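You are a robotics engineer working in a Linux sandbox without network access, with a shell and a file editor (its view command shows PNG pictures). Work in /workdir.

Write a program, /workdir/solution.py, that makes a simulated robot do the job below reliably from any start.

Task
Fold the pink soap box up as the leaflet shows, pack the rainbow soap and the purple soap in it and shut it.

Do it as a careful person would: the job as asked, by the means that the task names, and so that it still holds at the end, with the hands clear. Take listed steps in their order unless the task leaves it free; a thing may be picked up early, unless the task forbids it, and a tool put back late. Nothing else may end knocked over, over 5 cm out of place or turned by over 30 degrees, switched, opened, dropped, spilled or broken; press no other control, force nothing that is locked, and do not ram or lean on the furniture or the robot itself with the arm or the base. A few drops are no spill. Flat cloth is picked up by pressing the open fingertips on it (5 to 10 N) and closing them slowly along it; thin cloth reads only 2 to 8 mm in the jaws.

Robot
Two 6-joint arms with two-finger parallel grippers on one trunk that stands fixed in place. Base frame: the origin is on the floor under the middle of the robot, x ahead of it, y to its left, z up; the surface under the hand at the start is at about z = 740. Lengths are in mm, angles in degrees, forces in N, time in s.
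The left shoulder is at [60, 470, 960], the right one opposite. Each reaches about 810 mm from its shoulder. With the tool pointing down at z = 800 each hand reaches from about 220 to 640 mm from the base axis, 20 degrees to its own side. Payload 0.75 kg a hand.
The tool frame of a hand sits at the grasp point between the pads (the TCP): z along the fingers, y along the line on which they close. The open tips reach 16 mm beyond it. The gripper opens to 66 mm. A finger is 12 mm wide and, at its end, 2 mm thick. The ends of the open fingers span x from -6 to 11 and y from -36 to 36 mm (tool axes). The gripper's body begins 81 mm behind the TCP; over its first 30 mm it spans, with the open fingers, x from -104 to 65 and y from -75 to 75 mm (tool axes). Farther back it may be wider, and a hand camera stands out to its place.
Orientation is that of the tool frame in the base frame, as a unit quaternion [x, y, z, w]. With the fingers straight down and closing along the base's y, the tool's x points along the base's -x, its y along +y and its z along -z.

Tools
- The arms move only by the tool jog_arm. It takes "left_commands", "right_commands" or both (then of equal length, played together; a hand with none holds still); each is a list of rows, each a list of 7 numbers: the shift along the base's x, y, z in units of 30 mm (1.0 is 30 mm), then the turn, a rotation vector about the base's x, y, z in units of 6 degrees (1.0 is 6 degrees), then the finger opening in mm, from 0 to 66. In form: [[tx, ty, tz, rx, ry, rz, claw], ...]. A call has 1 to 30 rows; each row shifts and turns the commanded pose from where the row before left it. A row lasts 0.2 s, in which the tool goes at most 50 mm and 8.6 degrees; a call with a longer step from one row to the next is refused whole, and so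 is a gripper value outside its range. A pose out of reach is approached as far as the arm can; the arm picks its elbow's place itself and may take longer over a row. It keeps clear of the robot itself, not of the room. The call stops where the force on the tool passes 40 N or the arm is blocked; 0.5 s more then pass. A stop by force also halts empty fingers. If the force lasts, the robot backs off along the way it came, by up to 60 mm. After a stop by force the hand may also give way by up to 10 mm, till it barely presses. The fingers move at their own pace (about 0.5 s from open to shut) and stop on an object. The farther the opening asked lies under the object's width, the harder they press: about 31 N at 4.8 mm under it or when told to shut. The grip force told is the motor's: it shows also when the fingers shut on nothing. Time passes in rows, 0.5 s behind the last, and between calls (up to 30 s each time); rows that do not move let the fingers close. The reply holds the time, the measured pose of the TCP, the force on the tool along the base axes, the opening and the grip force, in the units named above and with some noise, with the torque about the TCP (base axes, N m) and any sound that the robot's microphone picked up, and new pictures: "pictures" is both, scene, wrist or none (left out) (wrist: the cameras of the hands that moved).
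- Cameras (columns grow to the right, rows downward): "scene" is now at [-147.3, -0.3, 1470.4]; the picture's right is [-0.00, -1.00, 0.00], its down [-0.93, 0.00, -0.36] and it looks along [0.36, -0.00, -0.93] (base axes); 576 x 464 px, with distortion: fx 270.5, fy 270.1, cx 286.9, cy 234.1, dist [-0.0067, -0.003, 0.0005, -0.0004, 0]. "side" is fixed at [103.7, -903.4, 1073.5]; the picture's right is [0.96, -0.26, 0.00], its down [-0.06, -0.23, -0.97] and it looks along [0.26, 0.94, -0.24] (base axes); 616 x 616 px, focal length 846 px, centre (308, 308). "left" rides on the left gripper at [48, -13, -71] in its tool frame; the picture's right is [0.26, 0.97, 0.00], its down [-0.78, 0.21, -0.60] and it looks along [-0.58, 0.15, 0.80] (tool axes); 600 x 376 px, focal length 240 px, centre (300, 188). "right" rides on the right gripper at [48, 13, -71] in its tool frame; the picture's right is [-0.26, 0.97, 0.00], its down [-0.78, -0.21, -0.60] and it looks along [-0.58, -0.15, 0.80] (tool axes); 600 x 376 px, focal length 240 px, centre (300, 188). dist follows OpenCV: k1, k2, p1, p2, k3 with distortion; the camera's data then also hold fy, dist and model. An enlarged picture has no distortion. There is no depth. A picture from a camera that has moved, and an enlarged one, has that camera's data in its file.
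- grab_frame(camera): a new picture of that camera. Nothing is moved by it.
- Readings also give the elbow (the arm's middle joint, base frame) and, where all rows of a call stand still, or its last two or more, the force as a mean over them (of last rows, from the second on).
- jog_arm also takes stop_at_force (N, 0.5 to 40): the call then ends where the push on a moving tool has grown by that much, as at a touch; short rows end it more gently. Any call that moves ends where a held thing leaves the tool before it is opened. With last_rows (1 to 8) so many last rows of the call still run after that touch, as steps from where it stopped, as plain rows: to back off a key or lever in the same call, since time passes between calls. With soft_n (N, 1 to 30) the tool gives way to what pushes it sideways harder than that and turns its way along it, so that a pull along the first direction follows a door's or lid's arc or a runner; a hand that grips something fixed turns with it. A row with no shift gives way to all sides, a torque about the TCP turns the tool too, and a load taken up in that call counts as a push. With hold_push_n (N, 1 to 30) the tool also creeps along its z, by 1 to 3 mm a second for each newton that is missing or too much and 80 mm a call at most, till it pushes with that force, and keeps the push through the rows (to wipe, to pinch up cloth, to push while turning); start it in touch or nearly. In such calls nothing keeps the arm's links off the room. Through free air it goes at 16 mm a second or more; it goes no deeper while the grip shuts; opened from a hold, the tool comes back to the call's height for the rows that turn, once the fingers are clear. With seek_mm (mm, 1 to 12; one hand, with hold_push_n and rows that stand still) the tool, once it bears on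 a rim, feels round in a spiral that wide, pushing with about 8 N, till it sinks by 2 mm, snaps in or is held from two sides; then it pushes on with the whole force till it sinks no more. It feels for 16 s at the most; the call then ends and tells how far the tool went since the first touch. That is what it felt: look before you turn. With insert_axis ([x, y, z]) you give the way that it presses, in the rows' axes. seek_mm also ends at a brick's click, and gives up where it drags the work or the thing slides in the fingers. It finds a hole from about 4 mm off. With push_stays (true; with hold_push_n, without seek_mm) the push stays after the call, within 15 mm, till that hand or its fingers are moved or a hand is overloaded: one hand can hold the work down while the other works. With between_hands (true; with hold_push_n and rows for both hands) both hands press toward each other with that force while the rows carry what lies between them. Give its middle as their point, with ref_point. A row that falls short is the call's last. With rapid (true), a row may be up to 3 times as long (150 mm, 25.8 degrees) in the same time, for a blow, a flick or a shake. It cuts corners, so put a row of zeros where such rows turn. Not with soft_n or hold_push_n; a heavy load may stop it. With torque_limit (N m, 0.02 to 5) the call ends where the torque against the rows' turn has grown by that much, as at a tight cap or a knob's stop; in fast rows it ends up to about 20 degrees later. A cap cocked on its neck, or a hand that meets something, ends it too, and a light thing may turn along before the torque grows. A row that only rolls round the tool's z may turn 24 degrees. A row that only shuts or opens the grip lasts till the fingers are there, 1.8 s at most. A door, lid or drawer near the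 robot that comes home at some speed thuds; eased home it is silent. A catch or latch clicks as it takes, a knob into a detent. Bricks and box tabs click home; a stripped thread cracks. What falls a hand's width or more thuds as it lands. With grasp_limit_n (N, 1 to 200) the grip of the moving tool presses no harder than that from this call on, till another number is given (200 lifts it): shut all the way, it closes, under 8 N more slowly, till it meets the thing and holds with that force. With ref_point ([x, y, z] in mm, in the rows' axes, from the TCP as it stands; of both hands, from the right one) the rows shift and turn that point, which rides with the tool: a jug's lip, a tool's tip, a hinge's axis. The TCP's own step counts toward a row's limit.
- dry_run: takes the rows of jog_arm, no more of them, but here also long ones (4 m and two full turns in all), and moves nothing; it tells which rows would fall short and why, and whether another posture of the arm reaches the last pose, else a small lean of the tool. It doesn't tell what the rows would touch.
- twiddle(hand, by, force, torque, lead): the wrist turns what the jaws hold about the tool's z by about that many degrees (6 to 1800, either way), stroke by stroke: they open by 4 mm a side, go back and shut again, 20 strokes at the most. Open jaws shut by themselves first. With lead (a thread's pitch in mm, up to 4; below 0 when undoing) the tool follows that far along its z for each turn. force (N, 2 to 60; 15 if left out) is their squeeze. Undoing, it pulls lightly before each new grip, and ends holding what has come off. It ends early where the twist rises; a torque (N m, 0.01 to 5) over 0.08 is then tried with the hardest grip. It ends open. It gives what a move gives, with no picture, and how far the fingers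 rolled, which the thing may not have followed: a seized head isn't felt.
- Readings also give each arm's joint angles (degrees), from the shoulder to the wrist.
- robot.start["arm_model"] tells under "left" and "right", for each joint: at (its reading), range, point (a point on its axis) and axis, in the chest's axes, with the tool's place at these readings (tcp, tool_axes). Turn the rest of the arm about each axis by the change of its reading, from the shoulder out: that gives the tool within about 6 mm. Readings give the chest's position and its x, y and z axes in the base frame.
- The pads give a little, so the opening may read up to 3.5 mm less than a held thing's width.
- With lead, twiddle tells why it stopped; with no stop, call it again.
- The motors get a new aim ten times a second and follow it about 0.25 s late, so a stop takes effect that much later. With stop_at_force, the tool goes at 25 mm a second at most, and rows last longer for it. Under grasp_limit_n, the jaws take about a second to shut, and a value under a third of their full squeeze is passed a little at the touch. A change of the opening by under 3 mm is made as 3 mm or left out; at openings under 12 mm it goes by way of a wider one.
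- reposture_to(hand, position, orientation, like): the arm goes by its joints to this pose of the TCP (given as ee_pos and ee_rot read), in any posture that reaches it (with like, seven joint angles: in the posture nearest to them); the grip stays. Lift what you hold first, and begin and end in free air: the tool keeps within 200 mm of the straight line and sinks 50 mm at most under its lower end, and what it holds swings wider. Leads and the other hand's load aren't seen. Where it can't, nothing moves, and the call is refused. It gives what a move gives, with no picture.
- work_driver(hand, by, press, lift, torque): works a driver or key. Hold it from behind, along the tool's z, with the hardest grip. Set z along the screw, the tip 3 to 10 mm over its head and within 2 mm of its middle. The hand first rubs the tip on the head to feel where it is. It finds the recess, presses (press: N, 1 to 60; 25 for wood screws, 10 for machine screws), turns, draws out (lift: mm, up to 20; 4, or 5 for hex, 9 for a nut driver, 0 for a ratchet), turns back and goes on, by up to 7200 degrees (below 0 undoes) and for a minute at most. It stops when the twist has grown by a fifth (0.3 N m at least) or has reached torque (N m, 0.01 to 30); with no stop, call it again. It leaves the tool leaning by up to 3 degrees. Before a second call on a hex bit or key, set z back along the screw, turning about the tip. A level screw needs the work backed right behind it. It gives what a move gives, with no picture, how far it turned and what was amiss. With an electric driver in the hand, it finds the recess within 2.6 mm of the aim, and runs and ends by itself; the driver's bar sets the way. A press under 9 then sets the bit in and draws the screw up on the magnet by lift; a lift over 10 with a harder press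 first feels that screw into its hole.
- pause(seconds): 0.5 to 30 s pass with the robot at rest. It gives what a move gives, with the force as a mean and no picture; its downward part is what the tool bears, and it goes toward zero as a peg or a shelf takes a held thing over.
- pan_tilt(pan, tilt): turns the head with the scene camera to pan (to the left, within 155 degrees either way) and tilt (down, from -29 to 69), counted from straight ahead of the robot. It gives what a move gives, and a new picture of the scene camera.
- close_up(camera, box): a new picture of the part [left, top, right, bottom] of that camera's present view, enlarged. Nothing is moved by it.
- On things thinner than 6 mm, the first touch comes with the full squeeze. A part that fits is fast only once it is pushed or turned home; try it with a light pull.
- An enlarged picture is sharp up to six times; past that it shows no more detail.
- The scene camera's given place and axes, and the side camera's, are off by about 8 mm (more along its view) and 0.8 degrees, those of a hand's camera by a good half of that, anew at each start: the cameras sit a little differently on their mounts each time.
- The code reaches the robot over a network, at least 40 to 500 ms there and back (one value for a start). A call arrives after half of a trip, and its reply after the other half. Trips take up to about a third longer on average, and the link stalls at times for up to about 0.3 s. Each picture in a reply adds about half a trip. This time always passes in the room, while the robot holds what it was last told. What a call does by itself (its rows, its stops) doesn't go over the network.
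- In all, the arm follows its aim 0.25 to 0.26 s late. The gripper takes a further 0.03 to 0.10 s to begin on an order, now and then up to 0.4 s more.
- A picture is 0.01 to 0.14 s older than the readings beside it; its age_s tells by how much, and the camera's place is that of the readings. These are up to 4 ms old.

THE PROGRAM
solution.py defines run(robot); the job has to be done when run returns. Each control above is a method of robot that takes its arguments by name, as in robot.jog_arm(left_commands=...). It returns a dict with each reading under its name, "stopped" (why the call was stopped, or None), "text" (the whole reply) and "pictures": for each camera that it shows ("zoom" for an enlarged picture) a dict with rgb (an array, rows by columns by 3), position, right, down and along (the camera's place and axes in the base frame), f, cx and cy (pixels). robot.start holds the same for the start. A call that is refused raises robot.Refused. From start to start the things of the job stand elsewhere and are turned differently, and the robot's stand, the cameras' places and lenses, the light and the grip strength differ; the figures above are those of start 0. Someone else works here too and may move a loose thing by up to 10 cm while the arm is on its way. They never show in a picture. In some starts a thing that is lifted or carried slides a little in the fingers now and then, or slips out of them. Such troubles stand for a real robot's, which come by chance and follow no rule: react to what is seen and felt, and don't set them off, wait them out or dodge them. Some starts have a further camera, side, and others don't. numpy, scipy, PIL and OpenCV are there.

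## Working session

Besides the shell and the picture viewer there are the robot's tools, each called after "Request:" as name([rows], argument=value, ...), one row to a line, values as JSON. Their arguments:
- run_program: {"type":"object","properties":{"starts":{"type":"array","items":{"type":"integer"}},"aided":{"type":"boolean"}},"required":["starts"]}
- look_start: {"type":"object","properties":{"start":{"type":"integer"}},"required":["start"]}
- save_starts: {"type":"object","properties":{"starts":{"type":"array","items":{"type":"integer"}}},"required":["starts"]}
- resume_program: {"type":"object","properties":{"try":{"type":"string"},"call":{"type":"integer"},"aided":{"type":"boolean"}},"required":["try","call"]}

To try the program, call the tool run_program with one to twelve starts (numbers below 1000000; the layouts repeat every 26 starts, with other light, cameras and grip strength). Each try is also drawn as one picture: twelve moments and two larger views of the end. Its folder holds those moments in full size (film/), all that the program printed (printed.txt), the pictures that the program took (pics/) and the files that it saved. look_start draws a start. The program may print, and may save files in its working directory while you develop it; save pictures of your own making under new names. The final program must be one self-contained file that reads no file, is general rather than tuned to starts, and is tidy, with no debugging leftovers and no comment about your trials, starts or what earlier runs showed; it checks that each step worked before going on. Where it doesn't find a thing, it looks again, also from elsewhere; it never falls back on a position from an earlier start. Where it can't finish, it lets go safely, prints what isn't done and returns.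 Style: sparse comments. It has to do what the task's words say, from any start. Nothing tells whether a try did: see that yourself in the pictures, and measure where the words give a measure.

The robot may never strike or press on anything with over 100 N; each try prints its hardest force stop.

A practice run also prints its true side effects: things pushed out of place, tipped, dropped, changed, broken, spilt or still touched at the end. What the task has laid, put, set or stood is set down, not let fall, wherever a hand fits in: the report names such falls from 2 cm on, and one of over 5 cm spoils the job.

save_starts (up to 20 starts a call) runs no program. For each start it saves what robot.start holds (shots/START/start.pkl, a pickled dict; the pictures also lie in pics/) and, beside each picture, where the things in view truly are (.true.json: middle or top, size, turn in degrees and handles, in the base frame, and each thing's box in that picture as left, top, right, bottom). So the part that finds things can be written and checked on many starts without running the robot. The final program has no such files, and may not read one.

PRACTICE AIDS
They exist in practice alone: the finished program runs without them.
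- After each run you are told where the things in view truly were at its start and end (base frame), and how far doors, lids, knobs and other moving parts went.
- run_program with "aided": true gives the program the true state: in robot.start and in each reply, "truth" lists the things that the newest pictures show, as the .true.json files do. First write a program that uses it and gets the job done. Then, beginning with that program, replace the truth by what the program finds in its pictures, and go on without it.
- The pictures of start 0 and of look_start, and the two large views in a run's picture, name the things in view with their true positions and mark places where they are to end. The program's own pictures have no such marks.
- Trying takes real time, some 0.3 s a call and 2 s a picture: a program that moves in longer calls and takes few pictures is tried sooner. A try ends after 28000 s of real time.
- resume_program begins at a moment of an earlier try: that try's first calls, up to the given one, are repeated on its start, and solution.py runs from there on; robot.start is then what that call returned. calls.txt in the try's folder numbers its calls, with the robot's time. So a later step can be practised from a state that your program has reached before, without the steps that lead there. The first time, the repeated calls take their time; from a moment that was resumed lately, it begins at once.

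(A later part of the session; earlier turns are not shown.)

```bash
cd /workdir && ls && ls dev src && wc -l src/*.py && cat dev/build.py && cat dev/full.py
```

```text
dev
pics
runs
shots
solution.py
src
start0
dev:
a3.py
a3b.py
a4.py
a5.py
a6.py
a7.py
build.py
col.py
dryrows.pkl
e1.py
e2.py
e3.py
e4.py
ed.py
front.py
full.py
g1.py
geo.py
harness.py
last.sh
lay.py
lay2.py
lib.py
lib0.py
lid.py
lt.py
m.png
mont.py
p1.txt
p2.txt
pinch.py
pre.py
rect.py
s1.py
show.sh
shut.py
shut2.py
shut3.py
shut4.py
shut_ok.py
src_v1
src_v2
src_v3
src_v4
src_v5
src_v6
src_v7
strict.py
t1.py
t10.py
t11.py
t12.py
t13.py
t14.py
t15.py
t2.py
t3.py
t4.py
t5.py
t6.py
t7.py
t8.py
t9.py
t_find.py
tv.py
vis0.py
x1.py
x10.py
x11.py
x12.py
x13.py
x14.py
x15.py
x16.py
x17.py
x18.py
x19.py
x2.py
x20.py
x21.py
x22.py
x23.py
x3.py
x4.py
x5.py
x6.py
x7.py
x8.py
x9.py
y1.py

src:
a_core.py
b_card.py
c_vision.py
d_calib.py
e_plan.py
f_job.py
g_run.py
   495 src/a_core.py
   118 src/b_card.py
   300 src/c_vision.py
    61 src/d_calib.py
   247 src/e_plan.py
   712 src/f_job.py
    11 src/g_run.py
  1944 total
import sys,glob,base64,pickle,os,zlib
src=''.join(open(f).read() for f in sorted(glob.glob('/workdir/src/*.py')))
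cks=[open(f,'rb').read() for f in sys.argv[2:]]
open('/workdir/solution.py','w').write(src+open('/workdir/dev/harness.py').read()+open(sys.argv[1]).read()+f'\nRESUME={[base64.b64encode(ck) for ck in cks]!r}\n')
compile(open('/workdir/solution.py').read(),'s','exec')
for f,ck in zip(sys.argv[2:],cks): print(f,'resume call',pickle.loads(zlib.decompress(ck))[0])
def experiment(job):
    try:
        job.work()
    finally:
        for arm in job.rig.arms: job.rig.park(arm)
        TRUTH("final", "left")
```

```bash
cd /workdir && cat src/a_core.py src/b_card.py
```

```text
"""Folds the pink mailer box, packs both soaps and shuts the lid."""
import re
from contextlib import suppress
from functools import lru_cache
from itertools import permutations, product

import cv2
import numpy as np
from scipy import ndimage, sparse
from scipy.optimize import least_squares
from scipy.sparse.csgraph import dijkstra
from scipy.spatial import cKDTree
from scipy.spatial.transform import Rotation

TABLE = 740.0
UP = np.array([0.0, 0.0, 1.0])
NO_FORCE = np.zeros(3)
TIP = np.array([2.7, 0.0, 16.0])  # middle between the finger ends, tool frame


class Failed(Exception):
    pass


class Slipped(Failed):
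    pass


def vec(*v):
    return np.array(v, float)


def unit(v):
    return np.asarray(v, float) / np.linalg.norm(v)


def cross(a, b):
    return vec(a[1] * b[2] - a[2] * b[1], a[2] * b[0] - a[0] * b[2], a[0] * b[1] - a[1] * b[0])


def exp3(w):
    return cv2.Rodrigues(np.asarray(w, float))[0]


def log3(R):
    v = vec(R[2, 1] - R[1, 2], R[0, 2] - R[2, 0], R[1, 0] - R[0, 1]) / 2
    s, c = np.linalg.norm(v), (np.trace(R) - 1) / 2
    if c < -0.99:
        return Rotation.from_matrix(R).as_rotvec()
    return v if s < 1e-9 else v * np.arctan2(s, c) / s


def turn(axis, degrees):
    return exp3(unit(axis) * np.radians(degrees))


def wrap(degrees):
    return (degrees + 180) % 360 - 180


def sind(a):
    return np.sin(np.radians(a))


def cosd(a):
    return np.cos(np.radians(a))


class Pose:
    def __init__(self, p, R=np.eye(3)):
        self.p, self.R = np.array(p, float), R

    def __mul__(self, other):
        return Pose(self.p + self.R @ other.p, self.R @ other.R)

    def __call__(self, points):
        return np.asarray(points, float) @ self.R.T + self.p

    def inv(self):
        return Pose(-self.R.T @ self.p, self.R.T)

    def shifted(self, *d):
        return Pose(self.p + np.ravel(d), self.R)

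    def to(self, other):
        return np.r_[other.p - self.p, log3(other.R @ self.R.T)]

    def step(self, d):
        return Pose(self.p + d[:3], exp3(d[3:]) @ self.R)

    def swung(self, point, axis, degrees):
        R = turn(axis, degrees)
        return Pose(point + R @ (self.p - point), R @ self.R)

    @property
    def yaw(self):
        return np.degrees(np.arctan2(self.R[1, 0], self.R[0, 0]))


ORIGIN = Pose((0, 0, 0))


def flat_pose(x, y, yaw):
    return Pose([x, y, TABLE], turn(UP, yaw))


def aim(heading, lean, roll=0.0):
    """Tool axes for fingers that lean from straight down toward a heading.

    At roll 0 the jaws close crosswise to the heading, with the camera below the fingers.
    """
    return turn(UP, heading) @ turn((0, 1, 0), 180 - lean) @ turn(UP, roll)


def heading_of(direction):
    return np.degrees(np.arctan2(direction[1], direction[0]))


def placed(point, R, on_hand):
    return Pose(point - R @ np.array(on_hand, float), R)


@lru_cache
def hand_points(opening, spacing=12):
    """Points that fill the hand. Its parts are given by cross sections: x from, to, y from, to, way behind the ends."""
    parts = [[(-22, 22, -77, 77, 85), (-42, 28, -77, 77, 115)], [(30, 62, -26, 26, 84), (30, 62, -26, 26, 112)],
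             [(-113, -105, -25, 25, 103), (-126, -40, -25, 25, 127), (-76, -40, -25, 25, 152)],
             [(-48, 30, -28, 28, 115), (-48, 30, -28, 28, 235)]]
    finger = vec((-5, 5, 0, 2, 0), (-30, 28, 4.5, 27, 57), (-24, 24, 4.5, 27, 85)) + vec(0, 0, 1, 1, 0) * opening / 2
    parts += [finger, finger * (1, 1, -1, -1, 1)]
    between = lambda a, b, length: np.linspace(a, b, int(abs(length) / spacing) + 2)
    return np.unique([(x, y, -depth) for part in parts for a, b in zip(part, part[1:])
                      for x0, x1, y0, y1, depth in between(a, b, b[4] - a[4])
                      for x in between(x0, x1, x1 - x0) for y in between(y0, y1, y1 - y0)], axis=0)


def yawed(degrees):
    c, s = cosd(degrees), sind(degrees)
    return np.stack([c, -s, 0 * c, s, c, 0 * c, 0 * c, 0 * c, 0 * c + 1], -1).reshape(*np.shape(degrees), 3, 3)


class Arm:
    """Kinematics, calibration and friction feed-forward of one arm. Poses are those of the finger ends."""

    JOINTS = [0, 1, 3, 4, 5, 6]
    BAND = np.radians([0.2, 0.55, 0.45, 0.15, 0.18, 0.15])
    BAND_PER_NM = np.radians([0, 0.075, 0, 0, 0, 0])
    SAG_PER_NM = np.radians([0, 0.17, 0.085, 0, 0, 0])
    STIFFNESS = vec(140, 260, 230, 60, 60, 30)
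    # joint zeros, link lag, link sag (degrees), camera shift (mm), camera turn (degrees)
    CAL_MEAN = np.r_[np.zeros(6), -0.05, -0.15, -0.15, -0.12, -0.05, -0.1, np.zeros(8)]
    CAL_SD = np.r_[1, 1, 1, 2.5, 2.5, 2.5, np.full(6, 0.05), 0.06, 0.15, np.full(3, 4.0), np.full(3, 0.35)]

    def __init__(self, start, name):
        model, chest = start["arm_model"][name], np.array(start["chest position"])
        self.name, self.sign = name, 1 if name == "left" else -1
        self.zero = np.radians(model["at"])[self.JOINTS]
        self.limits = np.radians(model["range"])[self.JOINTS]
        self.points = np.array(model["point"])[self.JOINTS] + chest
        self.axes = np.array([unit(model["axis"][j]) for j in self.JOINTS])
        axes = Rotation.from_matrix(np.array(model["tool_axes"]).T).as_matrix()
        self.home = Pose(model["tcp"] + chest, axes)
        self.stretched = self.fk(np.zeros(6))
        self.rest = Pose((380, 470 * self.sign, 950), aim(0, 10))
        self.cal = self.CAL_MEAN.copy()
        self.side = np.zeros(6)
        self.read(start)
        self.claw = 66.0
        self.trim = np.zeros(18)  # offset of the command, friction band, local rest
        self.trim_cov = np.diag(np.radians([0] * 6 + [0.1, 0.2, 0.1] + [0.06] * 9) ** 2)
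        self.give_in()
        self.guess_command()

    def read(self, reply):
        get = lambda key: np.array(reply[f"{self.name}_{key}"], float)
        tcp = Pose(get("ee_pos"), Rotation.from_quat(get("ee_rot")).as_matrix())
        self.q = self.ik(tcp, np.radians(get("joint angles"))[self.JOINTS])[0]
        self.force, self.width = get("ft_force"), float(get("gripper_width"))

    def give_in(self):
        self.goal, self.load, self.strain = self.q.copy(), NO_FORCE, np.zeros(6)

    def guess_command(self, unplayed=None):
        """Takes the robot's commanded pose from the readings, or by going back over rows. The filter finds what is off."""
        if unplayed is None:
            self.sent, self.trim[:6] = self.fk(self.q - self.SAG_PER_NM * self.gravity(self.q))[0], 0
        for row in reversed(unplayed or []):
            self.sent = self.sent.step(-np.r_[np.multiply(row[:3], 30), np.radians(row[3:6]) * 6])
        self.trim_cov[:6] = self.trim_cov[:, :6] = 0
        self.trim_cov[:6, :6] = np.diag(np.r_[2, 2, 6, np.radians([0.7] * 3)] ** 2)

    def fk(self, q):
        R, t, axes, points = np.eye(3), np.zeros(3), [], []
        for axis, point, angle in zip(self.axes, self.points, q - self.zero):
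            axes.append(R @ axis)
            points.append(R @ point + t)
            R = R @ exp3(axis * angle)
            t = points[-1] - R @ point
        return Pose(t, R) * self.home, np.array(axes), np.array(points)

    def jacobian(self, q, offset=np.zeros(3)):
        tcp, axes, points = self.fk(q)
        return tcp, np.r_[np.cross(axes, tcp(offset) - points).T, axes.T]

    def ik(self, tcp, q):
        weight = vec(1, 1, 1, 200, 200, 200)
        for _ in range(40):
            now, J = self.jacobian(q)
            error, J = now.to(tcp) * weight, J * weight[:, None]
            if np.linalg.norm(error) < 0.02:
                break
            d = np.linalg.solve(J.T @ J + 4 * np.eye(6), J.T @ error)
            q = np.clip(q + d * min(1, 0.3 / np.abs(d).max()), *self.limits.T)
        return q, np.linalg.norm(error)

    def gravity(self, q):
        tcp, axes, p = self.fk(q)
        fore = 0.9 * (p[2] + p[4]) / 2 + 0.3 * p[5] + 0.7 * tcp((0, 0, -100))
        moments = fore + 0.8 * (p[1] + p[2]) / 2 - 2.7 * p[1], fore - 1.9 * p[2]
        return vec(0, *[-0.0098 * axes[j + 1] @ cross(m, UP) for j, m in enumerate(moments)], 0, 0, 0)

    def slack(self, gravity, side, cal):
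        sag = vec(0, cal[12] * (gravity[1] - 7.5), cal[13] * (gravity[2] - 4), 0, 0, 0)
        return np.radians(cal[:6] + cal[6:12] * side + sag)

    def true_tcp(self, q, side, cal):
        return self.fk(q + self.slack(self.gravity(q), side, cal))[0]

    @property
    def pose(self):
        return self.true_tcp(self.q, self.side, self.cal) * Pose(TIP)

    @property
    def target(self):
        return self.true_tcp(self.goal, self.side, self.cal) * Pose(TIP)

    def mount(self, view):
        return self.fk(self.q)[0].inv() * view.pose

    def camera(self, mount, q=None, side=None, cal=None):
        q, side, cal = (self.q, self.side, self.cal) if q is None else (q, side, cal)
        return self.true_tcp(q, side, cal) * mount.step(np.r_[cal[14:17], np.radians(cal[17:])])

    def trim_matrix(self, q, side):
        tcp, J = self.jacobian(q)
        weight = vec(1, 1, 1, 200, 200, 200)
        J = J * weight[:, None]
        inverse = np.linalg.solve(J.T @ J + 400 * np.eye(6), J.T) * weight
        return np.c_[inverse[:, :3], inverse[:, 3:] @ tcp.R, np.diag(side), np.eye(6)]

    def motor_aim(self, q, side, load):
        g = self.gravity(q)
        push = self.jacobian(q, TIP)[1][:3].T @ load / 1000 / self.STIFFNESS
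        band = self.BAND + self.BAND_PER_NM * np.abs(g)
        return q + band * side - self.SAG_PER_NM * g + push + self.strain + self.trim_matrix(q, side) @ self.trim

    def learn(self, moved):
        """After a move through free air, what is left of the error trims the feed-forward."""
        drift = np.radians(0.1) * min(1.0, np.abs(moved).max() / 0.3 + 0.2)
        self.trim_cov[12:, 12:] += np.eye(6) * drift ** 2
        sliding = np.abs(self.side) > 0.99
        if sliding.any():
            H = self.trim_matrix(self.goal, self.side)[sliding]
            gain = self.trim_cov @ H.T @ np.linalg.inv(H @ self.trim_cov @ H.T + np.eye(len(H)) * np.radians(0.07) ** 2)
            self.trim += gain @ np.clip((self.goal - self.q)[sliding], -0.03, 0.03)
            self.trim_cov -= gain @ H @ self.trim_cov

    def absorb(self, limit):
        """What the joints lag behind under a load is kept as a lead of the command, up to a force."""
        strain = self.strain + self.goal - self.q
        J = self.jacobian(self.q, TIP)[1][:3]
        force = np.linalg.solve(J @ (J / self.STIFFNESS).T / 1000, J @ strain)
        self.strain, self.goal = strain * min(1, limit / (np.linalg.norm(force) + 1e-6)), self.q.copy()
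        return np.linalg.norm(force)

    def trace(self, poses, speed):
        """Link angles along straight lines through the poses."""
        now, path = self.target, []
        q = self.goal + self.slack(self.gravity(self.goal), self.side, self.cal)
        for pose in poses:
            d = now.to(pose)
            n = int(np.ceil(max(np.linalg.norm(d[:3]) / speed, np.linalg.norm(d[3:]) / min(0.1, speed / 90), 1e-3)))
            for k in range(1, n + 1):
                q, miss = self.ik(now.step(d * k / n) * Pose(-TIP), q)
                if miss > 3:
                    raise Failed(f"the {self.name} hand can't reach {pose.p.round()}")
                path.append(q)
            now = pose
        return path

    def postures(self, p, R):
        """Joint angles (degrees) for many poses at once, and the weight's moment on the shoulder."""
        tcp, _, joints = self.stretched
        upper, fore = joints[2] - joints[1], np.linalg.norm(joints[4] - joints[2])
        hand = tcp(TIP) - joints[4]
        wrist = p - R @ hand - joints[1]
        azimuth, out = heading_of(wrist.T), np.hypot(wrist[:, 0], wrist[:, 1])
        span, length = np.linalg.norm(wrist, axis=1), np.linalg.norm(upper)
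        corner = lambda a, b: np.degrees(np.arccos(np.clip((a * a + span * span - b * b) / (2 * a * span), -1, 1)))
        slope = np.degrees(np.arctan2(out, wrist[:, 2]))
        rise, dip = slope - corner(length, fore), slope + corner(fore, length)
        shoulder = rise - heading_of(upper[[2, 0]])
        M = yawed(-azimuth) @ R
        s, c = sind(dip)[:, None], cosd(dip)[:, None]
        x, y, z = c * M[:, 0] - s * M[:, 2], M[:, 1], s * M[:, 0] + c * M[:, 2]
        q = np.c_[-azimuth, shoulder, dip - shoulder, -heading_of([x[:, 2], y[:, 2]]),
                  np.degrees(np.arccos(np.clip(z[:, 2], -1, 1))), -heading_of([-z[:, 0], z[:, 1]])]
        q[:, [0, 3, 5]] *= self.sign
        return q, 0.0098 * (0.85 * length * sind(rise) + 1.45 * out + 102 * M[:, 0, 2])

    def route(self, pose, detour):
        """Poses on the way that the joints would take, raised so that it doesn't sag, and shifted by a detour."""
        end, start = np.radians(self.postures(pose.p[None], pose.R[None])[0][0]), self.target
        way = [start.shifted(detour)]
        for k in np.linspace(0, 1, int(np.abs(end - self.goal).max() / 0.4) + 2)[1:-1]:
            at = self.fk(self.goal + k * (end - self.goal))[0] * Pose(TIP)
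            at.p[2] = max(at.p[2], start.p[2] + k * (pose.p[2] - start.p[2]))
            way.append(at.shifted(detour))
        way.append(pose.shifted(detour))
        return way + [pose] if np.any(detour) else way[1:]

    def stay(self, count, claw=None, load=None):
        return self.rows([self.target] * count, claw=claw, load=load)

    def row(self, q):
        tcp = self.fk(q)[0]
        d, self.sent = self.sent.to(tcp), tcp
        n = int(max(np.linalg.norm(d[:3]) / 48, np.degrees(np.linalg.norm(d[3:])) / 8.4)) + 1
        return [[*map(float, d[:3] / 30 / n), *map(float, np.degrees(d[3:]) / 6 / n), float(self.claw)]] * n

    def rows(self, poses, speed=10.0, claw=None, load=None):
        """Rows through the poses. Speed is in mm a row; load is the force to exert by the end."""
        rows, path = [], self.trace(poses, speed)
        link = self.goal + self.slack(self.gravity(self.goal), self.side, self.cal)
        load0, load1 = self.load, self.load if load is None else np.array(load, float)
        self.claw = self.claw if claw is None else claw
        relax = 0 if load is None else self.strain / len(path)
        for k, q in enumerate(path):
            side = np.clip(self.side + (q - link) / np.radians(0.05), -1, 1)
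            # Joints that turn back are first taken across their dead band.
            if np.abs(side - self.side)[:3].max() > 1 and np.abs(q - link).max() < 0.04:
                here = link - self.slack(self.gravity(self.goal), side, self.cal)
                rows += self.row(self.motor_aim(here, side, self.load))
            self.side, link = side, q
            self.load, self.strain = load0 + (load1 - load0) * (k + 1) / len(path), self.strain - relax
            self.goal = q - self.slack(self.gravity(self.goal), side, self.cal)
            rows += self.row(self.motor_aim(self.goal, side, self.load))
        return rows


class Rig:
    def __init__(self, robot):
        self.robot = robot
        self.left, self.right = Arm(robot.start, "left"), Arm(robot.start, "right")
        self.arms = self.left, self.right
        self.room = None
        self.grey = {}

    def other(self, arm):
        return self.right if arm is self.left else self.left

    @staticmethod
    def pad(rows):
        length = max(map(len, rows.values()))
        for arm, own in rows.items():
            own += [[0.0] * 6 + [float(arm.claw)]] * (length - len(own))
        return length

    def send(self, rows, **options):
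        for k in range(0, self.pad(rows), 30):
            reply = self.robot.jog_arm(**{f"{arm.name}_commands": own[k:k + 30] for arm, own in rows.items()}, **options)
            for arm in self.arms:
                arm.read(reply)
            if reply["stopped"]:
                LOG("STOP", reply["stopped"][:90], "now the measured" in reply["stopped"])  #DEV
                self.after_stop(rows)
                raise (Slipped if "left the tool" in reply["stopped"] else Failed)(reply["stopped"])
            if "out of reach" in reply["text"]:
                LOG("REACH", [l[:200] for l in reply["text"].split("\n") if "out of reach" in l])  #DEV
                played = k + int(re.search(r"out of reach.*?row (\d+)", reply["text"])[1]) - 1
                for arm, own in rows.items():
                    arm.guess_command(own[played:] if arm.load.any() else None)
                    arm.give_in()
                raise Failed("a pose was out of reach")
        return reply

    def after_stop(self, moved):
        """A stop sets the command of both arms to where they are. An arm that was only pressing presses again."""
        for arm in self.arms:
            arm.guess_command()
            if arm in moved:
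                arm.give_in()
        for arm in self.arms:
            if arm.load.any():
                load, arm.load = arm.load, NO_FORCE
                self.send({arm: arm.stay(4, load=load)})

    def move(self, arm, *poses, speed=25.0, claw=None, load=None, free=False):
        """Free tells that nothing is touched, so that the move may trim the feed-forward."""
        before = arm.goal
        reply = self.send({arm: arm.rows(poses or [arm.target], speed, claw, load)})
        if free:
            lag = np.linalg.norm(arm.pose.p - arm.target.p)
            if lag > 7: LOG("LAG", arm.name, arm.pose.p - arm.target.p)  #DEV
            if lag > 25:
                arm.give_in()
                arm.guess_command()
                raise Failed(f"the {arm.name} hand is held up")
            arm.learn(arm.goal - before)

    def travel(self, arm, pose, *then, claw=None, speed=35):
        """Goes through free air, by a detour where the short way comes too near the other hand or the room."""
        other = self.other(arm)
        tree, hand = cKDTree(other.pose(hand_points(round(other.width)))), hand_points(round(max(arm.width, claw or 0)), 30)
        options = []
        for x, y, z in ((0, 0, 0), (0, 0, 50), (0, 70, 30), (-50, 70, 80), (0, 150, 60), (-100, 120, 140)):
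            with suppress(Failed):
                route = arm.route(pose, vec(x, y * arm.sign, z))
                points = np.array([arm.fk(q)[0](hand + TIP) for q in arm.trace(route, 35)])
                gaps = tree.query(points, distance_upper_bound=40)[0].min(1)
                if self.room:
                    gaps = np.minimum(gaps, self.room.clearance(points).min(1))
                options.append((gaps.min(), route))
                if gaps.min() >= min(30, gaps[0] - 2, gaps[-1] - 2):
                    break
        gap, route = max(options, key=lambda option: option[0], default=(0, None))
        if len(options) > 1: LOG("detour", arm.name, [o[0] for o in options])  #DEV
        if route is None:
            raise Failed(f"the {arm.name} hand finds no way to {pose.p.round()}")
        self.move(arm, *route, *then, speed=speed, claw=claw, free=True)

    def park(self, arm):
        if np.linalg.norm(arm.target.p - arm.rest.p) > 30:
            self.travel(arm, arm.rest, speed=45)

    def move_together(self, arms, stations, speed, load=None):
        """The hands pass stations in step; each station has a pose for each hand."""
        rows = {arm: [] for arm in arms}
        for poses in stations:
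            for arm, pose in zip(arms, poses):
                rows[arm] += arm.rows([pose], speed, 0, load)
            self.pad(rows)
        self.send(rows)

    def servo(self, arm, pose, limit=10, claw=None, tolerance=1.5, tries=3):
        """Goes to a pose against a load that isn't known. Gives the distance that is left."""
        for _ in range(tries):
            force = arm.absorb(limit)
            with suppress(Slipped):
                self.move(arm, pose, speed=5, claw=claw)
            miss = np.linalg.norm(arm.pose.p - pose.p)
            self.servoed = force, _  #DEV
            if miss < tolerance:
                break
        return miss

    def urge(self, arm, direction, tolerance=2):
        """Pushes harder while the hand is short of its aim in a direction. Gives how short it stays."""
        short = lambda: (arm.target.p - arm.pose.p) @ direction
        for _ in range(3):
            if short() > tolerance and np.linalg.norm(arm.force) < 24:
                self.send({arm: arm.stay(3, load=arm.load + np.clip(short(), 2, 6) * direction)})
        return short()

    def press(self, arm, pose, force):
        self.send({arm: arm.rows([pose], 4) + arm.stay(3, load=-0.45 * force * UP)})
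        self.bear_down(arm, force)

    def bear_down(self, arm, force):
        """Presses more or less till the force reads as asked."""
        for _ in range(3):
            missing = force - np.linalg.norm(arm.force)
            LOG("press", arm.name, arm.load, arm.force)  #DEV
            if abs(missing) < 3:
                break
            self.send({arm: arm.stay(2, load=(*arm.load[:2], np.clip(arm.load[2] - 0.65 * missing, -1.2 * force, -5)))})

    def grab(self, arm):
        return View(self.robot.grab_frame(camera=arm.name)["pictures"][arm.name], self.grey.get(arm.name))

    def look(self, arm):
        """A picture from the hand's camera, placed by the calibrated arm."""
        view = self.grab(arm)
        view.pose = arm.camera(arm.mount(view))
        view.hide_fingers(arm.pose, arm.width)
        return view

    def overview(self):
        for arm in self.arms:
            self.park(arm)
        wide = View(self.robot.pan_tilt(pan=0, tilt=53)["pictures"]["scene"])
        uv = wide.project([(x, y, TABLE) for x in (215, 720) for y in (-430, 480)])
        picture = self.robot.close_up(camera="scene", box=np.r_[uv.min(0), uv.max(0)].tolist())["pictures"]["zoom"]
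        table = [(x, y, TABLE) for x in range(260, 560, 10) for y in range(-300, 560, 10)]
        return View(picture, View(picture).grey_at(table))


# The blank in its own frame: x along the box, y toward the lid, origin under the middle of the floor.
CARD = 2.9
SOAP = vec(64, 50, 24)


def mirrored(*half):
    return list(half) + [(-x, y) for x, y in half[::-1]]


def traced(corners, spacing=4):
    return np.concatenate([np.linspace(a, b, int(np.linalg.norm(b - a) / spacing) + 2)[:-1]
                           for a, b in zip(corners, np.roll(corners, -1, 0))])


class Panel:
    def __init__(self, parent, crease, outward, corners):
        self.parent, self.crease, self.out = parent, vec(*crease, CARD / 2), vec(*outward, 0)
        self.axis = cross(self.out, UP)
        self.corners = np.c_[corners, np.zeros(len(corners))]
        self.length = ((self.corners - self.crease) @ self.out).max()
        self.rim = traced(self.corners, 8)


def cut_blank():
    panels = {
        "floor": Panel(None, (0, 0), (0, 1), mirrored((86.5, 51.5), (86.5, -51.5))),
        "front wall": Panel("floor", (0, -51.5), (0, -1), mirrored((87, -51.5), (87, -88))),
        "wall top": Panel("front wall", (0, -88), (0, -1), mirrored((84, -88), (84, -94.5))),
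        "inner wall": Panel("wall top", (0, -94.5), (0, -1), mirrored(
            (83.5, -94.5), (81.1, -127.8), (65.1, -127.8), (63.3, -130.4), (31.9, -130.4), (30.2, -127.8))),
        "back wall": Panel("floor", (0, 51.5), (0, 1), mirrored((86.5, 87.6), (86.5, 51.5))),
        "lid": Panel("back wall", (0, 87.6), (0, 1), mirrored((82.5, 180.5), (82.5, 87.6))),
        "lid flap": Panel("lid", (0, 180.5), (0, 1), mirrored((65.8, 208.1), (77.3, 180.5)))}
    for hand, s in (("left", -1), ("right", 1)):
        panels[f"{hand} side"] = Panel("floor", (86.5 * s, 0), (s, 0), vec(s, 1) * [
            (86.5, 48.2), (122.7, 48.2), (122.7, -48.2), (86.5, -48.2)])
        panels[f"{hand} lid wing"] = Panel("lid", (82.3 * s, 140), (s, 0), vec(s, 1) * [
            (82.3, 173.5), (110.4, 163.1), (110.4, 124.6), (103.2, 110.4), (95.3, 100), (82.3, 93.6)])
        for end, t in (("front", -1), ("back", 1)):
            panels[f"{hand} {end} ear"] = Panel(f"{hand} side", (105 * s, 48.2 * t), (0, t), vec(s, t) * [
                (90.1, 48.2), (90.1, 92.6), (111, 92.6), (120.9, 73), (120.9, 48.2)])
    return panels


PANELS = cut_blank()


@lru_cache
def surfaces(name):
    """A panel's surfaces as outline, normal and kind."""
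    corners = PANELS[name].corners
    joined = [panel for other, panel in PANELS.items() if panel.parent and name in (other, panel.parent)]
    found = [(corners, -UP, "pink"), (corners + CARD * UP, UP, "pink")]
    for a, b in zip(corners, np.roll(corners, -1, 0)):
        normal, strip = cross(unit(b - a), UP), np.array([a, b, b + CARD * UP, a + CARD * UP])
        bent = any(np.abs((strip - panel.crease) @ panel.out).max() < 1 for panel in joined)
        found.append((strip, normal * np.sign(normal @ (a - corners.mean(0))), "pink" if bent else "cut"))
    if name == "floor":
        slot = np.c_[mirrored((18.2, -46), (18.2, -41.8)), np.full(4, CARD + 0.05)]
        found += [(slot + (x, 0, 0), UP, "slot") for x in (-47.5, 47.5)]
    return [(traced(outline), normal, kind) for outline, normal, kind in found]


def hangs_on(name, crease):
    return name is not None and (name == crease or hangs_on(PANELS[name].parent, crease))


def panel_frames(pose, angles):
    """For each panel, the pose that takes its place in the flat blank to where it is now."""
    frames = {"floor": pose}
    for name, panel in PANELS.items():
        if panel.parent:
            frames[name] = frames[panel.parent] * ORIGIN.swung(panel.crease, panel.axis, angles.get(name, 0))
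    return frames


def card_points(angles):
    return np.concatenate([frame(PANELS[name].rim) for name, frame in panel_frames(ORIGIN, angles).items()])


class Crease:
    """Where to put one finger's end to fold a panel up from a flat one. Places are (outward, up) from the crease."""

    def __init__(self, box, name, roll, opening, along=0, lean=12, length=None):
        panel = PANELS[name]
        self.out, self.lean, self.opening = box.R @ panel.out, lean, opening
        self.origin = box((panel.crease + along * np.abs(panel.axis)) * (1, 1, 0))
        self.length = length or panel.length
        self.R = aim(heading_of(-self.out), lean, roll)
        self.finger = vec(0, np.sign(self.R[:, 1] @ self.out) * opening / 2, 0)

    def vector(self, u, z):
        return u * self.out + z * UP

    def leaning(self, lean):
        return turn(cross(UP, self.out), lean - self.lean) @ self.R

    def pose(self, u, z, lean=None):
        return placed(self.origin + self.vector(u, z), self.R if lean is None else self.leaning(lean), self.finger)

    def straddle(self, outer, inner):
        """The hand's pose and opening that put its two finger ends at two places."""
        du, dz = np.subtract(outer, inner)
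        middle = self.origin + self.vector(*np.add(outer, inner) / 2)
        return Pose(middle, self.leaning(heading_of((du, -dz)))), float(np.hypot(du, dz))

    def place(self, arm):
        d = arm.pose(self.finger) - self.origin
        return vec(d @ self.out, d[2])

    def touching(self, angle, z):
        """How far out the finger's end is, at height z, when the finger bears on the panel's outside."""
        half, s, c = CARD / 2, sind(angle), cosd(angle)
        below_edge = half + self.length * s - half * c - z
        on_edge = self.length * c + half * s - below_edge * np.tan(np.radians(self.lean + 4.5))
        return max(on_edge, ((z - half) * c + half) / s)
```

```bash
cd /workdir && cat src/c_vision.py src/d_calib.py
```

```text
FITS = []  #DEV
def sample(image, uv):
    uv = uv.astype(np.float32)
    return cv2.remap(image.astype(np.float32), uv[..., 0], uv[..., 1], cv2.INTER_LINEAR, borderValue=(np.nan,) * 4)


def chroma(rgb):
    r, g, b = np.moveaxis(np.log(rgb + 8), -1, 0)
    return r + b - 2 * g, r - b


class View:
    """A picture, white-balanced by the table's grey."""

    def __init__(self, picture, grey=None):
        self.rgb, self.f = picture["rgb"], picture["f"]
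        self.centre = vec(picture["cx"], picture["cy"]) - 0.5
        axes = np.stack([picture["right"], picture["down"], picture["along"]], 1)
        self.pose = Pose(picture["position"], Rotation.from_matrix(axes).as_matrix())
        smooth = cv2.GaussianBlur(self.rgb * np.float32(1 if grey is None else 150 / grey), (0, 0), 0.7)
        self.light = smooth.mean(2)
        self.red = smooth[..., 0] + smooth[..., 2] - 2 * smooth[..., 1]
        self.magenta, self.warm = chroma(cv2.blur(smooth, (3, 3)))
        least = np.interp(self.rgb[..., 0], (225, 250), (0.15, 0.06))  # overexposed card is paler
        self.pink = (self.magenta > least) & (self.warm > 0.03) & (self.light > 35)
        self.card = np.where(self.pink, 1.0, np.where(self.light < 70, 0.0, -1.0))

    def hide_fingers(self, hand, opening):
        """The fingers mirror the card's colour."""
        points = hand_points(round(opening), 999)
        points = points[(points[:, 2] > -90) & (points[:, 0] < 29) & (np.abs(points[:, 1]) < 70)]
        hulls = [cv2.convexHull(self.project(hand(points[points[:, 1] * s >= 0])).astype(np.float32)) for s in (1, -1)]
        hidden = (cv2.dilate(fill(self.light.shape, hulls), np.ones((9, 9))) > 0) & (self.light < 85)
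        self.light[hidden] = self.pink[hidden] = self.card[hidden] = 0

    def hide_soap(self, top):
        corners = top(np.array(list(product((-0.55, 0.55), (-0.55, 0.55), (0, -1.1)))) * SOAP)
        hidden = fill(self.light.shape, [cv2.convexHull(self.project(corners).astype(np.float32))]) > 0
        self.light[hidden] = self.pink[hidden] = self.card[hidden] = 0

    def pixels(self, local):
        return self.centre + self.f * local[..., :2] / np.maximum(local[..., 2:], 1)

    def project(self, points):
        return self.pixels(self.pose.inv()(points))

    def from_above(self, image, plane, x, y):
        """The picture as it falls on a grid in a plane."""
        return sample(image, self.project(plane(np.stack([*np.meshgrid(x, y, indexing="ij"), 0 * np.outer(x, y)], -1))))

    def grey_at(self, points):
        uv = self.project(points)[None]
        usable = sample(self.card, uv)[0] < -0.5
        return np.median(sample(self.rgb, uv)[0][usable], 0) if usable.any() else None


def finger_corners(view, light, mount):
    """The two end corners of each open finger, from a picture with a light ground behind them."""
    found = []
    for y in (-33, 33):
        uv = view.pixels(mount.inv()(TIP + [[5, y, 0], [-5, y, 0], [0, y, -16]]))
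        u, v = uv[:2].mean(0).astype(int) - 50
        patch = cv2.resize(light[v:v + 100, u:u + 100], None, fx=4, fy=4, interpolation=cv2.INTER_CUBIC)
        dark, bright = np.percentile(patch, [5, 65])
        _, labels, stats, _ = cv2.connectedComponentsWithStats((patch < dark + 0.45 * (bright - dark)).astype(np.uint8))
        points = (np.argwhere(labels == 1 + stats[1:, 4].argmax())[:, ::-1] + 0.5) / 4 - 0.5 + (u, v)
        along = unit(uv[0] - uv[1])
        out = vec(along[1], -along[0])
        out *= np.sign(out @ (uv[0] - uv[2]))
        for direction in (out + 0.9 * along, out - 0.3 * along):
            reach = points @ direction
            found.append(points[reach > reach.max() - 0.25].mean(0))
    return np.array(found)


def faces(view, frames):
    """The same frames, each raised to the face that the camera sees."""
    return {name: frame * Pose((0, 0, CARD * (frame.inv()(view.pose.p)[2] > CARD / 2))) for name, frame in frames.items()}


def fill(shape, polygons):
    mask = np.zeros(shape, np.uint8)
    for polygon in polygons:
        if len(polygon) > 2:
            cv2.fillPoly(mask, [np.round(polygon * 16).astype(np.int32)], 1, shift=4)
    return mask


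def facing(view, box, angles):
    """The surfaces that are turned toward the camera, each with its panel and that panel's frame as the camera has it."""
    return [(index, frame, outline, normal, kind)
            for index, (name, frame) in enumerate(panel_frames(view.pose.inv() * box, angles).items())
            for outline, normal, kind in surfaces(name) if frame.R @ normal @ frame(outline[0]) < -1e-3]


def silhouette(view, box, angles):
    """Where the picture would be pink."""
    nearest, pink = np.zeros(view.light.shape), np.zeros(view.light.shape, bool)
    for _, frame, outline, normal, kind in facing(view, box, angles):
        outline, normal = frame(outline), frame.R @ normal
        found = cv2.findNonZero(fill(pink.shape, [view.pixels(outline[outline[:, 2] > 15])]))
        if found is not None:
            u, v = found.reshape(-1, 2).T
            nearness = ((np.c_[u, v] - view.centre) @ normal[:2] / view.f + normal[2]) / (normal @ outline[0])
            front = nearness > nearest[v, u]
            nearest[v[front], u[front]], pink[v[front], u[front]] = nearness[front], kind == "pink"
    return pink


def explained(view, box, angles):
    return view.card[silhouette(view, box, angles)].sum()


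def likeliest_angle(view, box, angles, name, candidates):
    """The crease's angle that best explains where the picture is pink. Ties go to the angle expected."""
    expected = angles.get(name, 0)
    return max(candidates, key=lambda a: explained(view, box, {**angles, name: a}) - 4 * abs(a - expected))


def outline_match(view, box, angles):
    """The share of the model's outline, where the robot doesn't hide it, that has card inside and none outside."""
    around = lambda mask, size: cv2.dilate(mask.astype(np.uint8), np.ones((size, size))) > 0
    outside = around(~around(silhouette(view, box, angles), 5), 5)
    outline = around(outside, 3) & around(~outside, 3) & ~around(view.card == 0, 9)
    return (around(view.card > 0, 11) & around(view.card < 0, 11))[outline].sum() / (outline.sum() + 1)


def find_box(view, angles, last, turns, cell=3.0):
    """Rough pose of the box in an overview, by its outline; dark parts may hide it."""
    x, y, half = np.arange(0, 800, cell), np.arange(-600, 600, cell), int(250 / cell)
    top = np.pad(np.nan_to_num(view.from_above(view.card, flat_pose(0, 0, 0), x, y)), half)
    best, near = (0.0, None), last.p[:2]
    for yaw in last.yaw + np.arange(-turns, turns, 3):
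        polygons = []
        for name, face in faces(view, panel_frames(flat_pose(*near, yaw), angles)).items():
            rays = face(PANELS[name].rim) - view.pose.p
            on_table = view.pose.p + rays * (TABLE - view.pose.p[2]) / rays[:, 2:]
            polygons.append((on_table[:, :2] - near)[:, ::-1] / cell + half)
        shape = fill((2 * half + 1,) * 2, polygons).astype(np.float32)
        match = cv2.matchTemplate(top, 2 * shape - cv2.dilate(shape, np.ones((9, 9))), cv2.TM_CCORR) / shape.sum()
        i, j = np.unravel_index(match.argmax(), match.shape)
        if match[i, j] > best[0]:
            best = (match[i, j], flat_pose(x[i], y[j], yaw))
    LOG("find_box", best[0], best[1] and (*best[1].p[:2], best[1].yaw))  #DEV
    return best[1] if best[0] > 0.3 else None


def match_edges(view, box, angles, reach):
    """Searches across the model's outline for where the card ends.

    Gives for each point found its panel, its place in the flat blank, its pixel and the outline's normal there.
    """
    parts = []
    for index, frame, outline, _, kind in facing(view, box, angles):
        if kind != "cut":
            ahead = np.roll(outline, -1, 0)
            point = (outline + ahead) / 2
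            parts.append(np.c_[np.full(len(point), index), point, frame(point)[:, 2],
                               view.pixels(frame(point)), view.pixels(frame(ahead))])
    panel, flat, depth, uv, ahead = np.split(np.concatenate(parts), [1, 4, 5, 7], 1)
    normal = (ahead - uv)[:, ::-1] * (-1, 1) / (np.linalg.norm(ahead - uv, axis=1, keepdims=True) + 1e-9)
    pink = silhouette(view, box, angles)
    across = lambda *steps: sample(pink, uv[:, None] + normal[:, None] * vec(*steps)[:, None])
    normal *= np.where(across(2) > 0.5, -1, 1)
    clear = (np.abs(across(-4, -1, 1.5, 5) - (1, 1, 0, 0)).max(1) < 0.5) & (depth[:, 0] > 20)
    if not clear.any():
        return [], [], [], []
    panel, flat, uv, normal = panel[clear, 0].astype(int), flat[clear], uv[clear], normal[clear]
    steps = np.arange(-reach - 6, reach + 6.1, 0.5)
    line = uv[:, None] + normal[:, None] * steps[:, None]
    red, light, pink = (sample(image, line) for image in (view.red, view.light, view.pink))
    drop = red[:, 10:-14] - red[:, 14:-10] + 0.3 * np.maximum(light[:, 10:-14] - light[:, 14:-10], 0)
    clean = (pink[:, 6:-18] > 0.5) & (pink[:, 20:-4] < 0.5) & (light[:, 20:-4] > 0.45 * light[:, 6:-18])
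    drop = np.where(clean & np.isfinite(drop), drop, 0)
    i, j = np.arange(len(uv)), drop.argmax(1).clip(1, drop.shape[1] - 2)
    before, peak, after = drop[i, j - 1], drop[i, j], drop[i, j + 1]
    shift = steps[12:-12][j] + 0.5 * np.clip((after - before) / (2 * (2 * peak - before - after) + 1e-6), -0.5, 0.5)
    return [column[peak > 8] for column in (panel, flat, uv + normal * shift[:, None], normal)]


def fit_box(view, guess, angles, spread, loose=(), reaches=(30, 20, 12, 8, 5, 3, 3)):
    """Refines the pose and the bent creases. Gives both, the number of edge points that agree, and their information."""
    creases = [name for name in PANELS if angles.get(name) or name in loose]
    moved_by = np.array([[hangs_on(name, crease) for crease in creases] for name in PANELS])
    spread = np.r_[spread[:3], np.radians(np.r_[spread[3:], [12 if name in loose else 2 for name in creases]])]
    box, bends, to_camera = guess, np.zeros(len(creases)), view.pose.inv()
    bent = lambda: {name: angles.get(name, 0) + bend for name, bend in zip(creases, np.degrees(bends))}
    for reach in reaches:
        panel, flat, seen, normal = match_edges(view, box, bent(), reach)
        if len(panel) < 15:
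            return guess, angles, 0, None
        for _ in range(3):
            frames = panel_frames(box, bent())
            R, p = np.array([f.R for f in frames.values()]), np.array([f.p for f in frames.values()])
            world = np.einsum("nij,nj->ni", R[panel], flat) + p[panel]
            local = to_camera(world)
            error = ((view.pixels(local) - seen) * normal).sum(1)
            slope = view.f / local[:, 2:] * np.c_[normal, -(normal * local[:, :2]).sum(1) / local[:, 2]] @ view.pose.R.T
            swings = [np.cross(world - frames[name](PANELS[name].crease), slope) @ frames[name].R @ PANELS[name].axis
                      * moved_by[panel, k] for k, name in enumerate(creases)]
            J = np.column_stack([slope, np.cross(world - box.p, slope), *swings])
            weight = 1 / (1 + (error / max(0.6, reach / 5)) ** 2) / max(1, reach / 4) ** 2
            information = J.T @ (J * weight[:, None])
            step = -np.linalg.solve(information + np.diag(spread ** -2),
                                    J.T @ (weight * error) + np.r_[guess.to(box), bends] / spread ** 2)
            box, bends = box.step(step[:6]), bends + step[6:]
    return box, bent(), int((np.abs(error) < 1).sum()), information


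def track_box(view, box, angles, loose):
    """Fits the box from near and from farther off. Gives pose and creases, or None if neither fit explains the picture."""
    for name in loose:
        angles = {**angles, name: likeliest_angle(view, box, angles, name, np.arange(0, angles[name] + 30, 5))}
    fits = []
    for spread, reaches, favour in ((vec(5, 5, 1.5, 0.4, 0.4, 1.5), (10, 7, 5, 3, 3), 1.25),
                                    (vec(15, 15, 1.5, 0.4, 0.4, 5), (30, 20, 12, 8, 5, 3, 3), 1)):
        found, bent, count, _ = fit_box(view, box, angles, spread, loose, reaches)
        agreement = outline_match(view, found, bent)
        if count >= 15 and agreement > 0.75 and np.linalg.norm(found.p - box.p) < 30:
            fits.append((favour * agreement * count, found, bent))
        FITS.append((count, agreement))  #DEV
    return max(fits, key=lambda fit: fit[0])[1:] if fits else None


def soap_print(name, cell):
    """The colours of a soap's top."""
    x, y = np.meshgrid(*[np.arange(-int(size / cell), int(size / cell) + 1) * cell for size in SOAP[:2] / 2], indexing="ij")
    if name == "purple soap":
        rgb = np.where(np.abs(x)[..., None] < 15.5, (205, 200, 175), (135, 85, 175))
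    else:
        colours = vec((105, 55, 150), (45, 80, 170), (60, 135, 70), (220, 190, 50), (220, 120, 40), (190, 50, 45), (210,) * 3)
        ring = np.digitize(np.hypot(x, y + 13.5), (8, 11.7, 15.4, 19.1, 22.8, 26.5))
        rgb = colours[np.where(y > -13.5, ring, 6)]
    return np.dstack(chroma(cv2.GaussianBlur(rgb.astype(np.float32), (0, 0), 1.2 / cell)))


def find_soap(view, name, near, span):
    """Pose of the middle of a soap's top, searched in the plane of a pose; None if it isn't there."""
    colours = np.dstack([view.magenta, view.warm]) * (view.light > 45)[..., None]
    for cell, span, turns in ((2.5, span, range(0, 360, 10)), (0.8, 6, range(-8, 9))):
        template, results = soap_print(name, cell), []
        places = np.arange(-span, span + cell, cell)
        x, y = (places[0] + (np.arange(len(places) + size - 1) - size // 2) * cell for size in template.shape[:2])
        for angle in turns:
            plane = near * Pose((0, 0, 0), turn(UP, angle))
            seen = np.nan_to_num(view.from_above(colours, plane, x, y))
            shared, own = (cv2.matchTemplate(a, b, cv2.TM_CCORR) / (template ** 2).sum()
                           for a, b in ((seen, template), (seen ** 2, np.ones_like(template))))
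            gain = np.clip(shared, 0.45, 1.2)  # glare pales the print
            misfit = (own - 2 * gain * shared) / gain ** 2 + 1
            i, j = np.unravel_index(misfit.argmin(), misfit.shape)
            results.append((misfit[i, j], plane * Pose((places[i], places[j], 0))))
        misfit, near = min(results, key=lambda result: result[0])
    LOG("soap", name, round(100 * misfit), near.p, near.yaw)  #DEV
    return near if misfit < 0.5 else None


class Room:
    """Distances to the robot's platform, to low things like the board and to tall ones like the leaflet."""

    CELL, PLATFORM = 4.0, (172, 830)

    def __init__(self, view, box, angles, soaps, on_table):
        self.on_table = on_table
        x, y = np.arange(0, 800, self.CELL), np.arange(-700, 700, self.CELL)
        top = lambda image: np.nan_to_num(view.from_above(image, flat_pose(0, 0, 0), x, y))
        grown = lambda mask, by: ndimage.distance_transform_edt(~mask) * self.CELL < by
        shade = cv2.GaussianBlur(np.log(view.light + 8), (0, 0), 1)
        edges = top(np.hypot(*np.gradient(shade))) > 0.03
        low = (top(view.warm) > 0.2) & (top(view.magenta) < 0.05)
        card = grown(top(silhouette(view, box, angles)) > 0.5, 20)
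        for soap in soaps:
            spot = np.hypot(x[:, None] - soap.p[0], y - soap.p[1]) < 46
            low, card = (low & ~spot, card | spot) if card[spot].mean() > 0.3 else (low | spot, card)
        low = ndimage.binary_opening(low, np.ones((5, 5)))
        robot = ndimage.binary_opening(top(view.light) < 70, np.ones((4, 4)))
        tall = edges & (x[:, None] > 330) & ~grown(low | robot, 32) & ~card
        patches, _ = ndimage.label(grown(tall, 20))
        tall &= np.bincount(patches[tall], minlength=patches.max() + 1)[patches] > 40
        tall = ~grown(~grown(tall, 60), 60) | tall | (x[:, None] > 760)
        self.low, self.tall = (ndimage.distance_transform_edt(~mask) * self.CELL for mask in (low, tall))

    def overhang(self, points):
        """How far points may lie beyond the table's near edge, which the platform hides."""
        y = np.arange(-700, 700, 10)
        edge = (self.on_table[:, :1] + 0.27 * np.abs(self.on_table[:, 1:2] - y)).min(0) - 10
        return np.interp(points[..., 1], y, np.minimum(edge, 235)) - points[..., 0]

    def to_platform(self, points):
        return np.maximum(points[..., 0] - self.PLATFORM[0], points[..., 2] - self.PLATFORM[1])

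    def clearance(self, points):
        x, y, z = np.moveaxis(points, -1, 0)
        height, column = z - TABLE, np.clip((y + 702) / self.CELL, 0, self.low.shape[1] - 1).astype(int)
        at = lambda table, x: table[np.clip(x / self.CELL + 0.5, 0, len(table) - 1).astype(int), column]
        platform = np.where(height > 12, self.to_platform(points), np.inf)
        leaning_back = at(self.tall, x - 0.4 * height)
        return np.minimum(np.minimum(np.maximum(at(self.low, x), height - 30), leaning_back), platform)


def viewpoint(arm, point, R):
    """A pose from which the hand's camera sees the point clear of the fingers, or None."""
    p = point - R @ (vec(45, 0, -87) + 230 * unit((-0.35, 0, 1)))
    p = np.clip(p, (270, -np.inf, TABLE + 90), (450, np.inf, np.inf)) + np.outer(np.arange(0, 250, 10), (0, arm.sign, 0))
    q = arm.postures(p, np.tile(R, (len(p), 1, 1)))[0]
    usable = (q[:, 2] > 28) & (q[:, 2] < 150) & (q[:, 4] > 18) & (q[:, 4] < 120) & (np.abs(q[:, 5]) < 160)
    return Pose(p[usable.argmax()], R) if usable.any() else None


def calibrate(rig, blank):
    """Fits joint zeros and camera mounts of both arms to pictures of the blank. Gives the blank's pose."""
    shots, fingers = [], []
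    table = [(x, y, TABLE) for x in range(260, 540, 10) for y in range(-100, 450, 10)]
    for arm in rig.arms:
        s, views, arm.cal = arm.sign, [], Arm.CAL_MEAN.copy()
        for heading, lean, roll in ((50, 5, 0), (90, 35, 0), (90, 40, 80), (100, 20, 30), (10, 30, 0),
                                    (10, 35, -70), (50, 40, -80), (60, 10, 50)):
            pose = viewpoint(arm, blank((0, 20, 0)), aim(-s * heading, lean, -s * roll))
            if pose is None:
                continue
            rig.travel(arm, pose, claw=66)
            if rig.grey.get(arm.name) is None:
                rig.grey[arm.name] = rig.grab(arm).grey_at(table)
            view = rig.grab(arm)
            views.append(view)
            found, _, count, information = fit_box(view, blank, {}, vec(20, 20, 10, 4, 4, 5),
                                                   reaches=(45, 30, 20, 12, 8, 5, 3, 3))
            LOG("shot", arm.name, count, found.p - blank.p, view.grey_at(table))  #DEV
            if count > 70:
                spread = np.linalg.inv(information + 1e-4 * np.eye(6)) * 0.4 ** 2
                spread += np.diag(np.r_[[0.7] * 3, np.radians([0.15] * 3)] ** 2)
                shots.append((arm, arm.q, arm.side, arm.mount(view), view.pose.inv() * found,
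                              np.linalg.cholesky(np.linalg.inv(spread)).T))
        if sum(shot[0] is arm for shot in shots) < 3:
            raise Failed(f"the {arm.name} camera doesn't see the blank well")
        ground = np.percentile([view.light for view in views], 80, axis=0)
        fingers.append((view, arm.mount(view), finger_corners(view, ground, arm.mount(view))))
        rig.park(arm)
    corners = TIP + [[x, y, 0] for y in (-33, 33) for x in (5, -5)]

    def unpack(x):
        cals = [Arm.CAL_MEAN + Arm.CAL_SD * part for part in np.split(x[3:], 2)]
        return flat_pose(blank.p[0] + x[0], blank.p[1] + x[1], blank.yaw + x[2] / 3), dict(zip(rig.arms, cals))

    def errors(x):
        pose, cals = unpack(x)
        parts = [weight @ pose.to(arm.camera(mount, q, side, cals[arm]) * seen)
                 for arm, q, side, mount, seen, weight in shots]
        for cal, (view, mount, seen) in zip(cals.values(), fingers):
            camera = mount.step(np.r_[cal[14:17], np.radians(cal[17:])])
            parts.append((view.pixels(camera.inv()(corners)) - seen).ravel() / 0.5)
        return np.concatenate(parts + [x[3:]])

    fit = least_squares(errors, np.zeros(3 + 2 * len(Arm.CAL_SD)), loss="soft_l1", f_scale=2.5)
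    pose, cals = unpack(fit.x)
    for arm in rig.arms:
        arm.cal = cals[arm]
    LOG("calib", len(shots), fit.cost, pose.p, pose.yaw, [a.cal for a in rig.arms], fit.fun[6 * len(shots):][:16])  #DEV
    return pose
```

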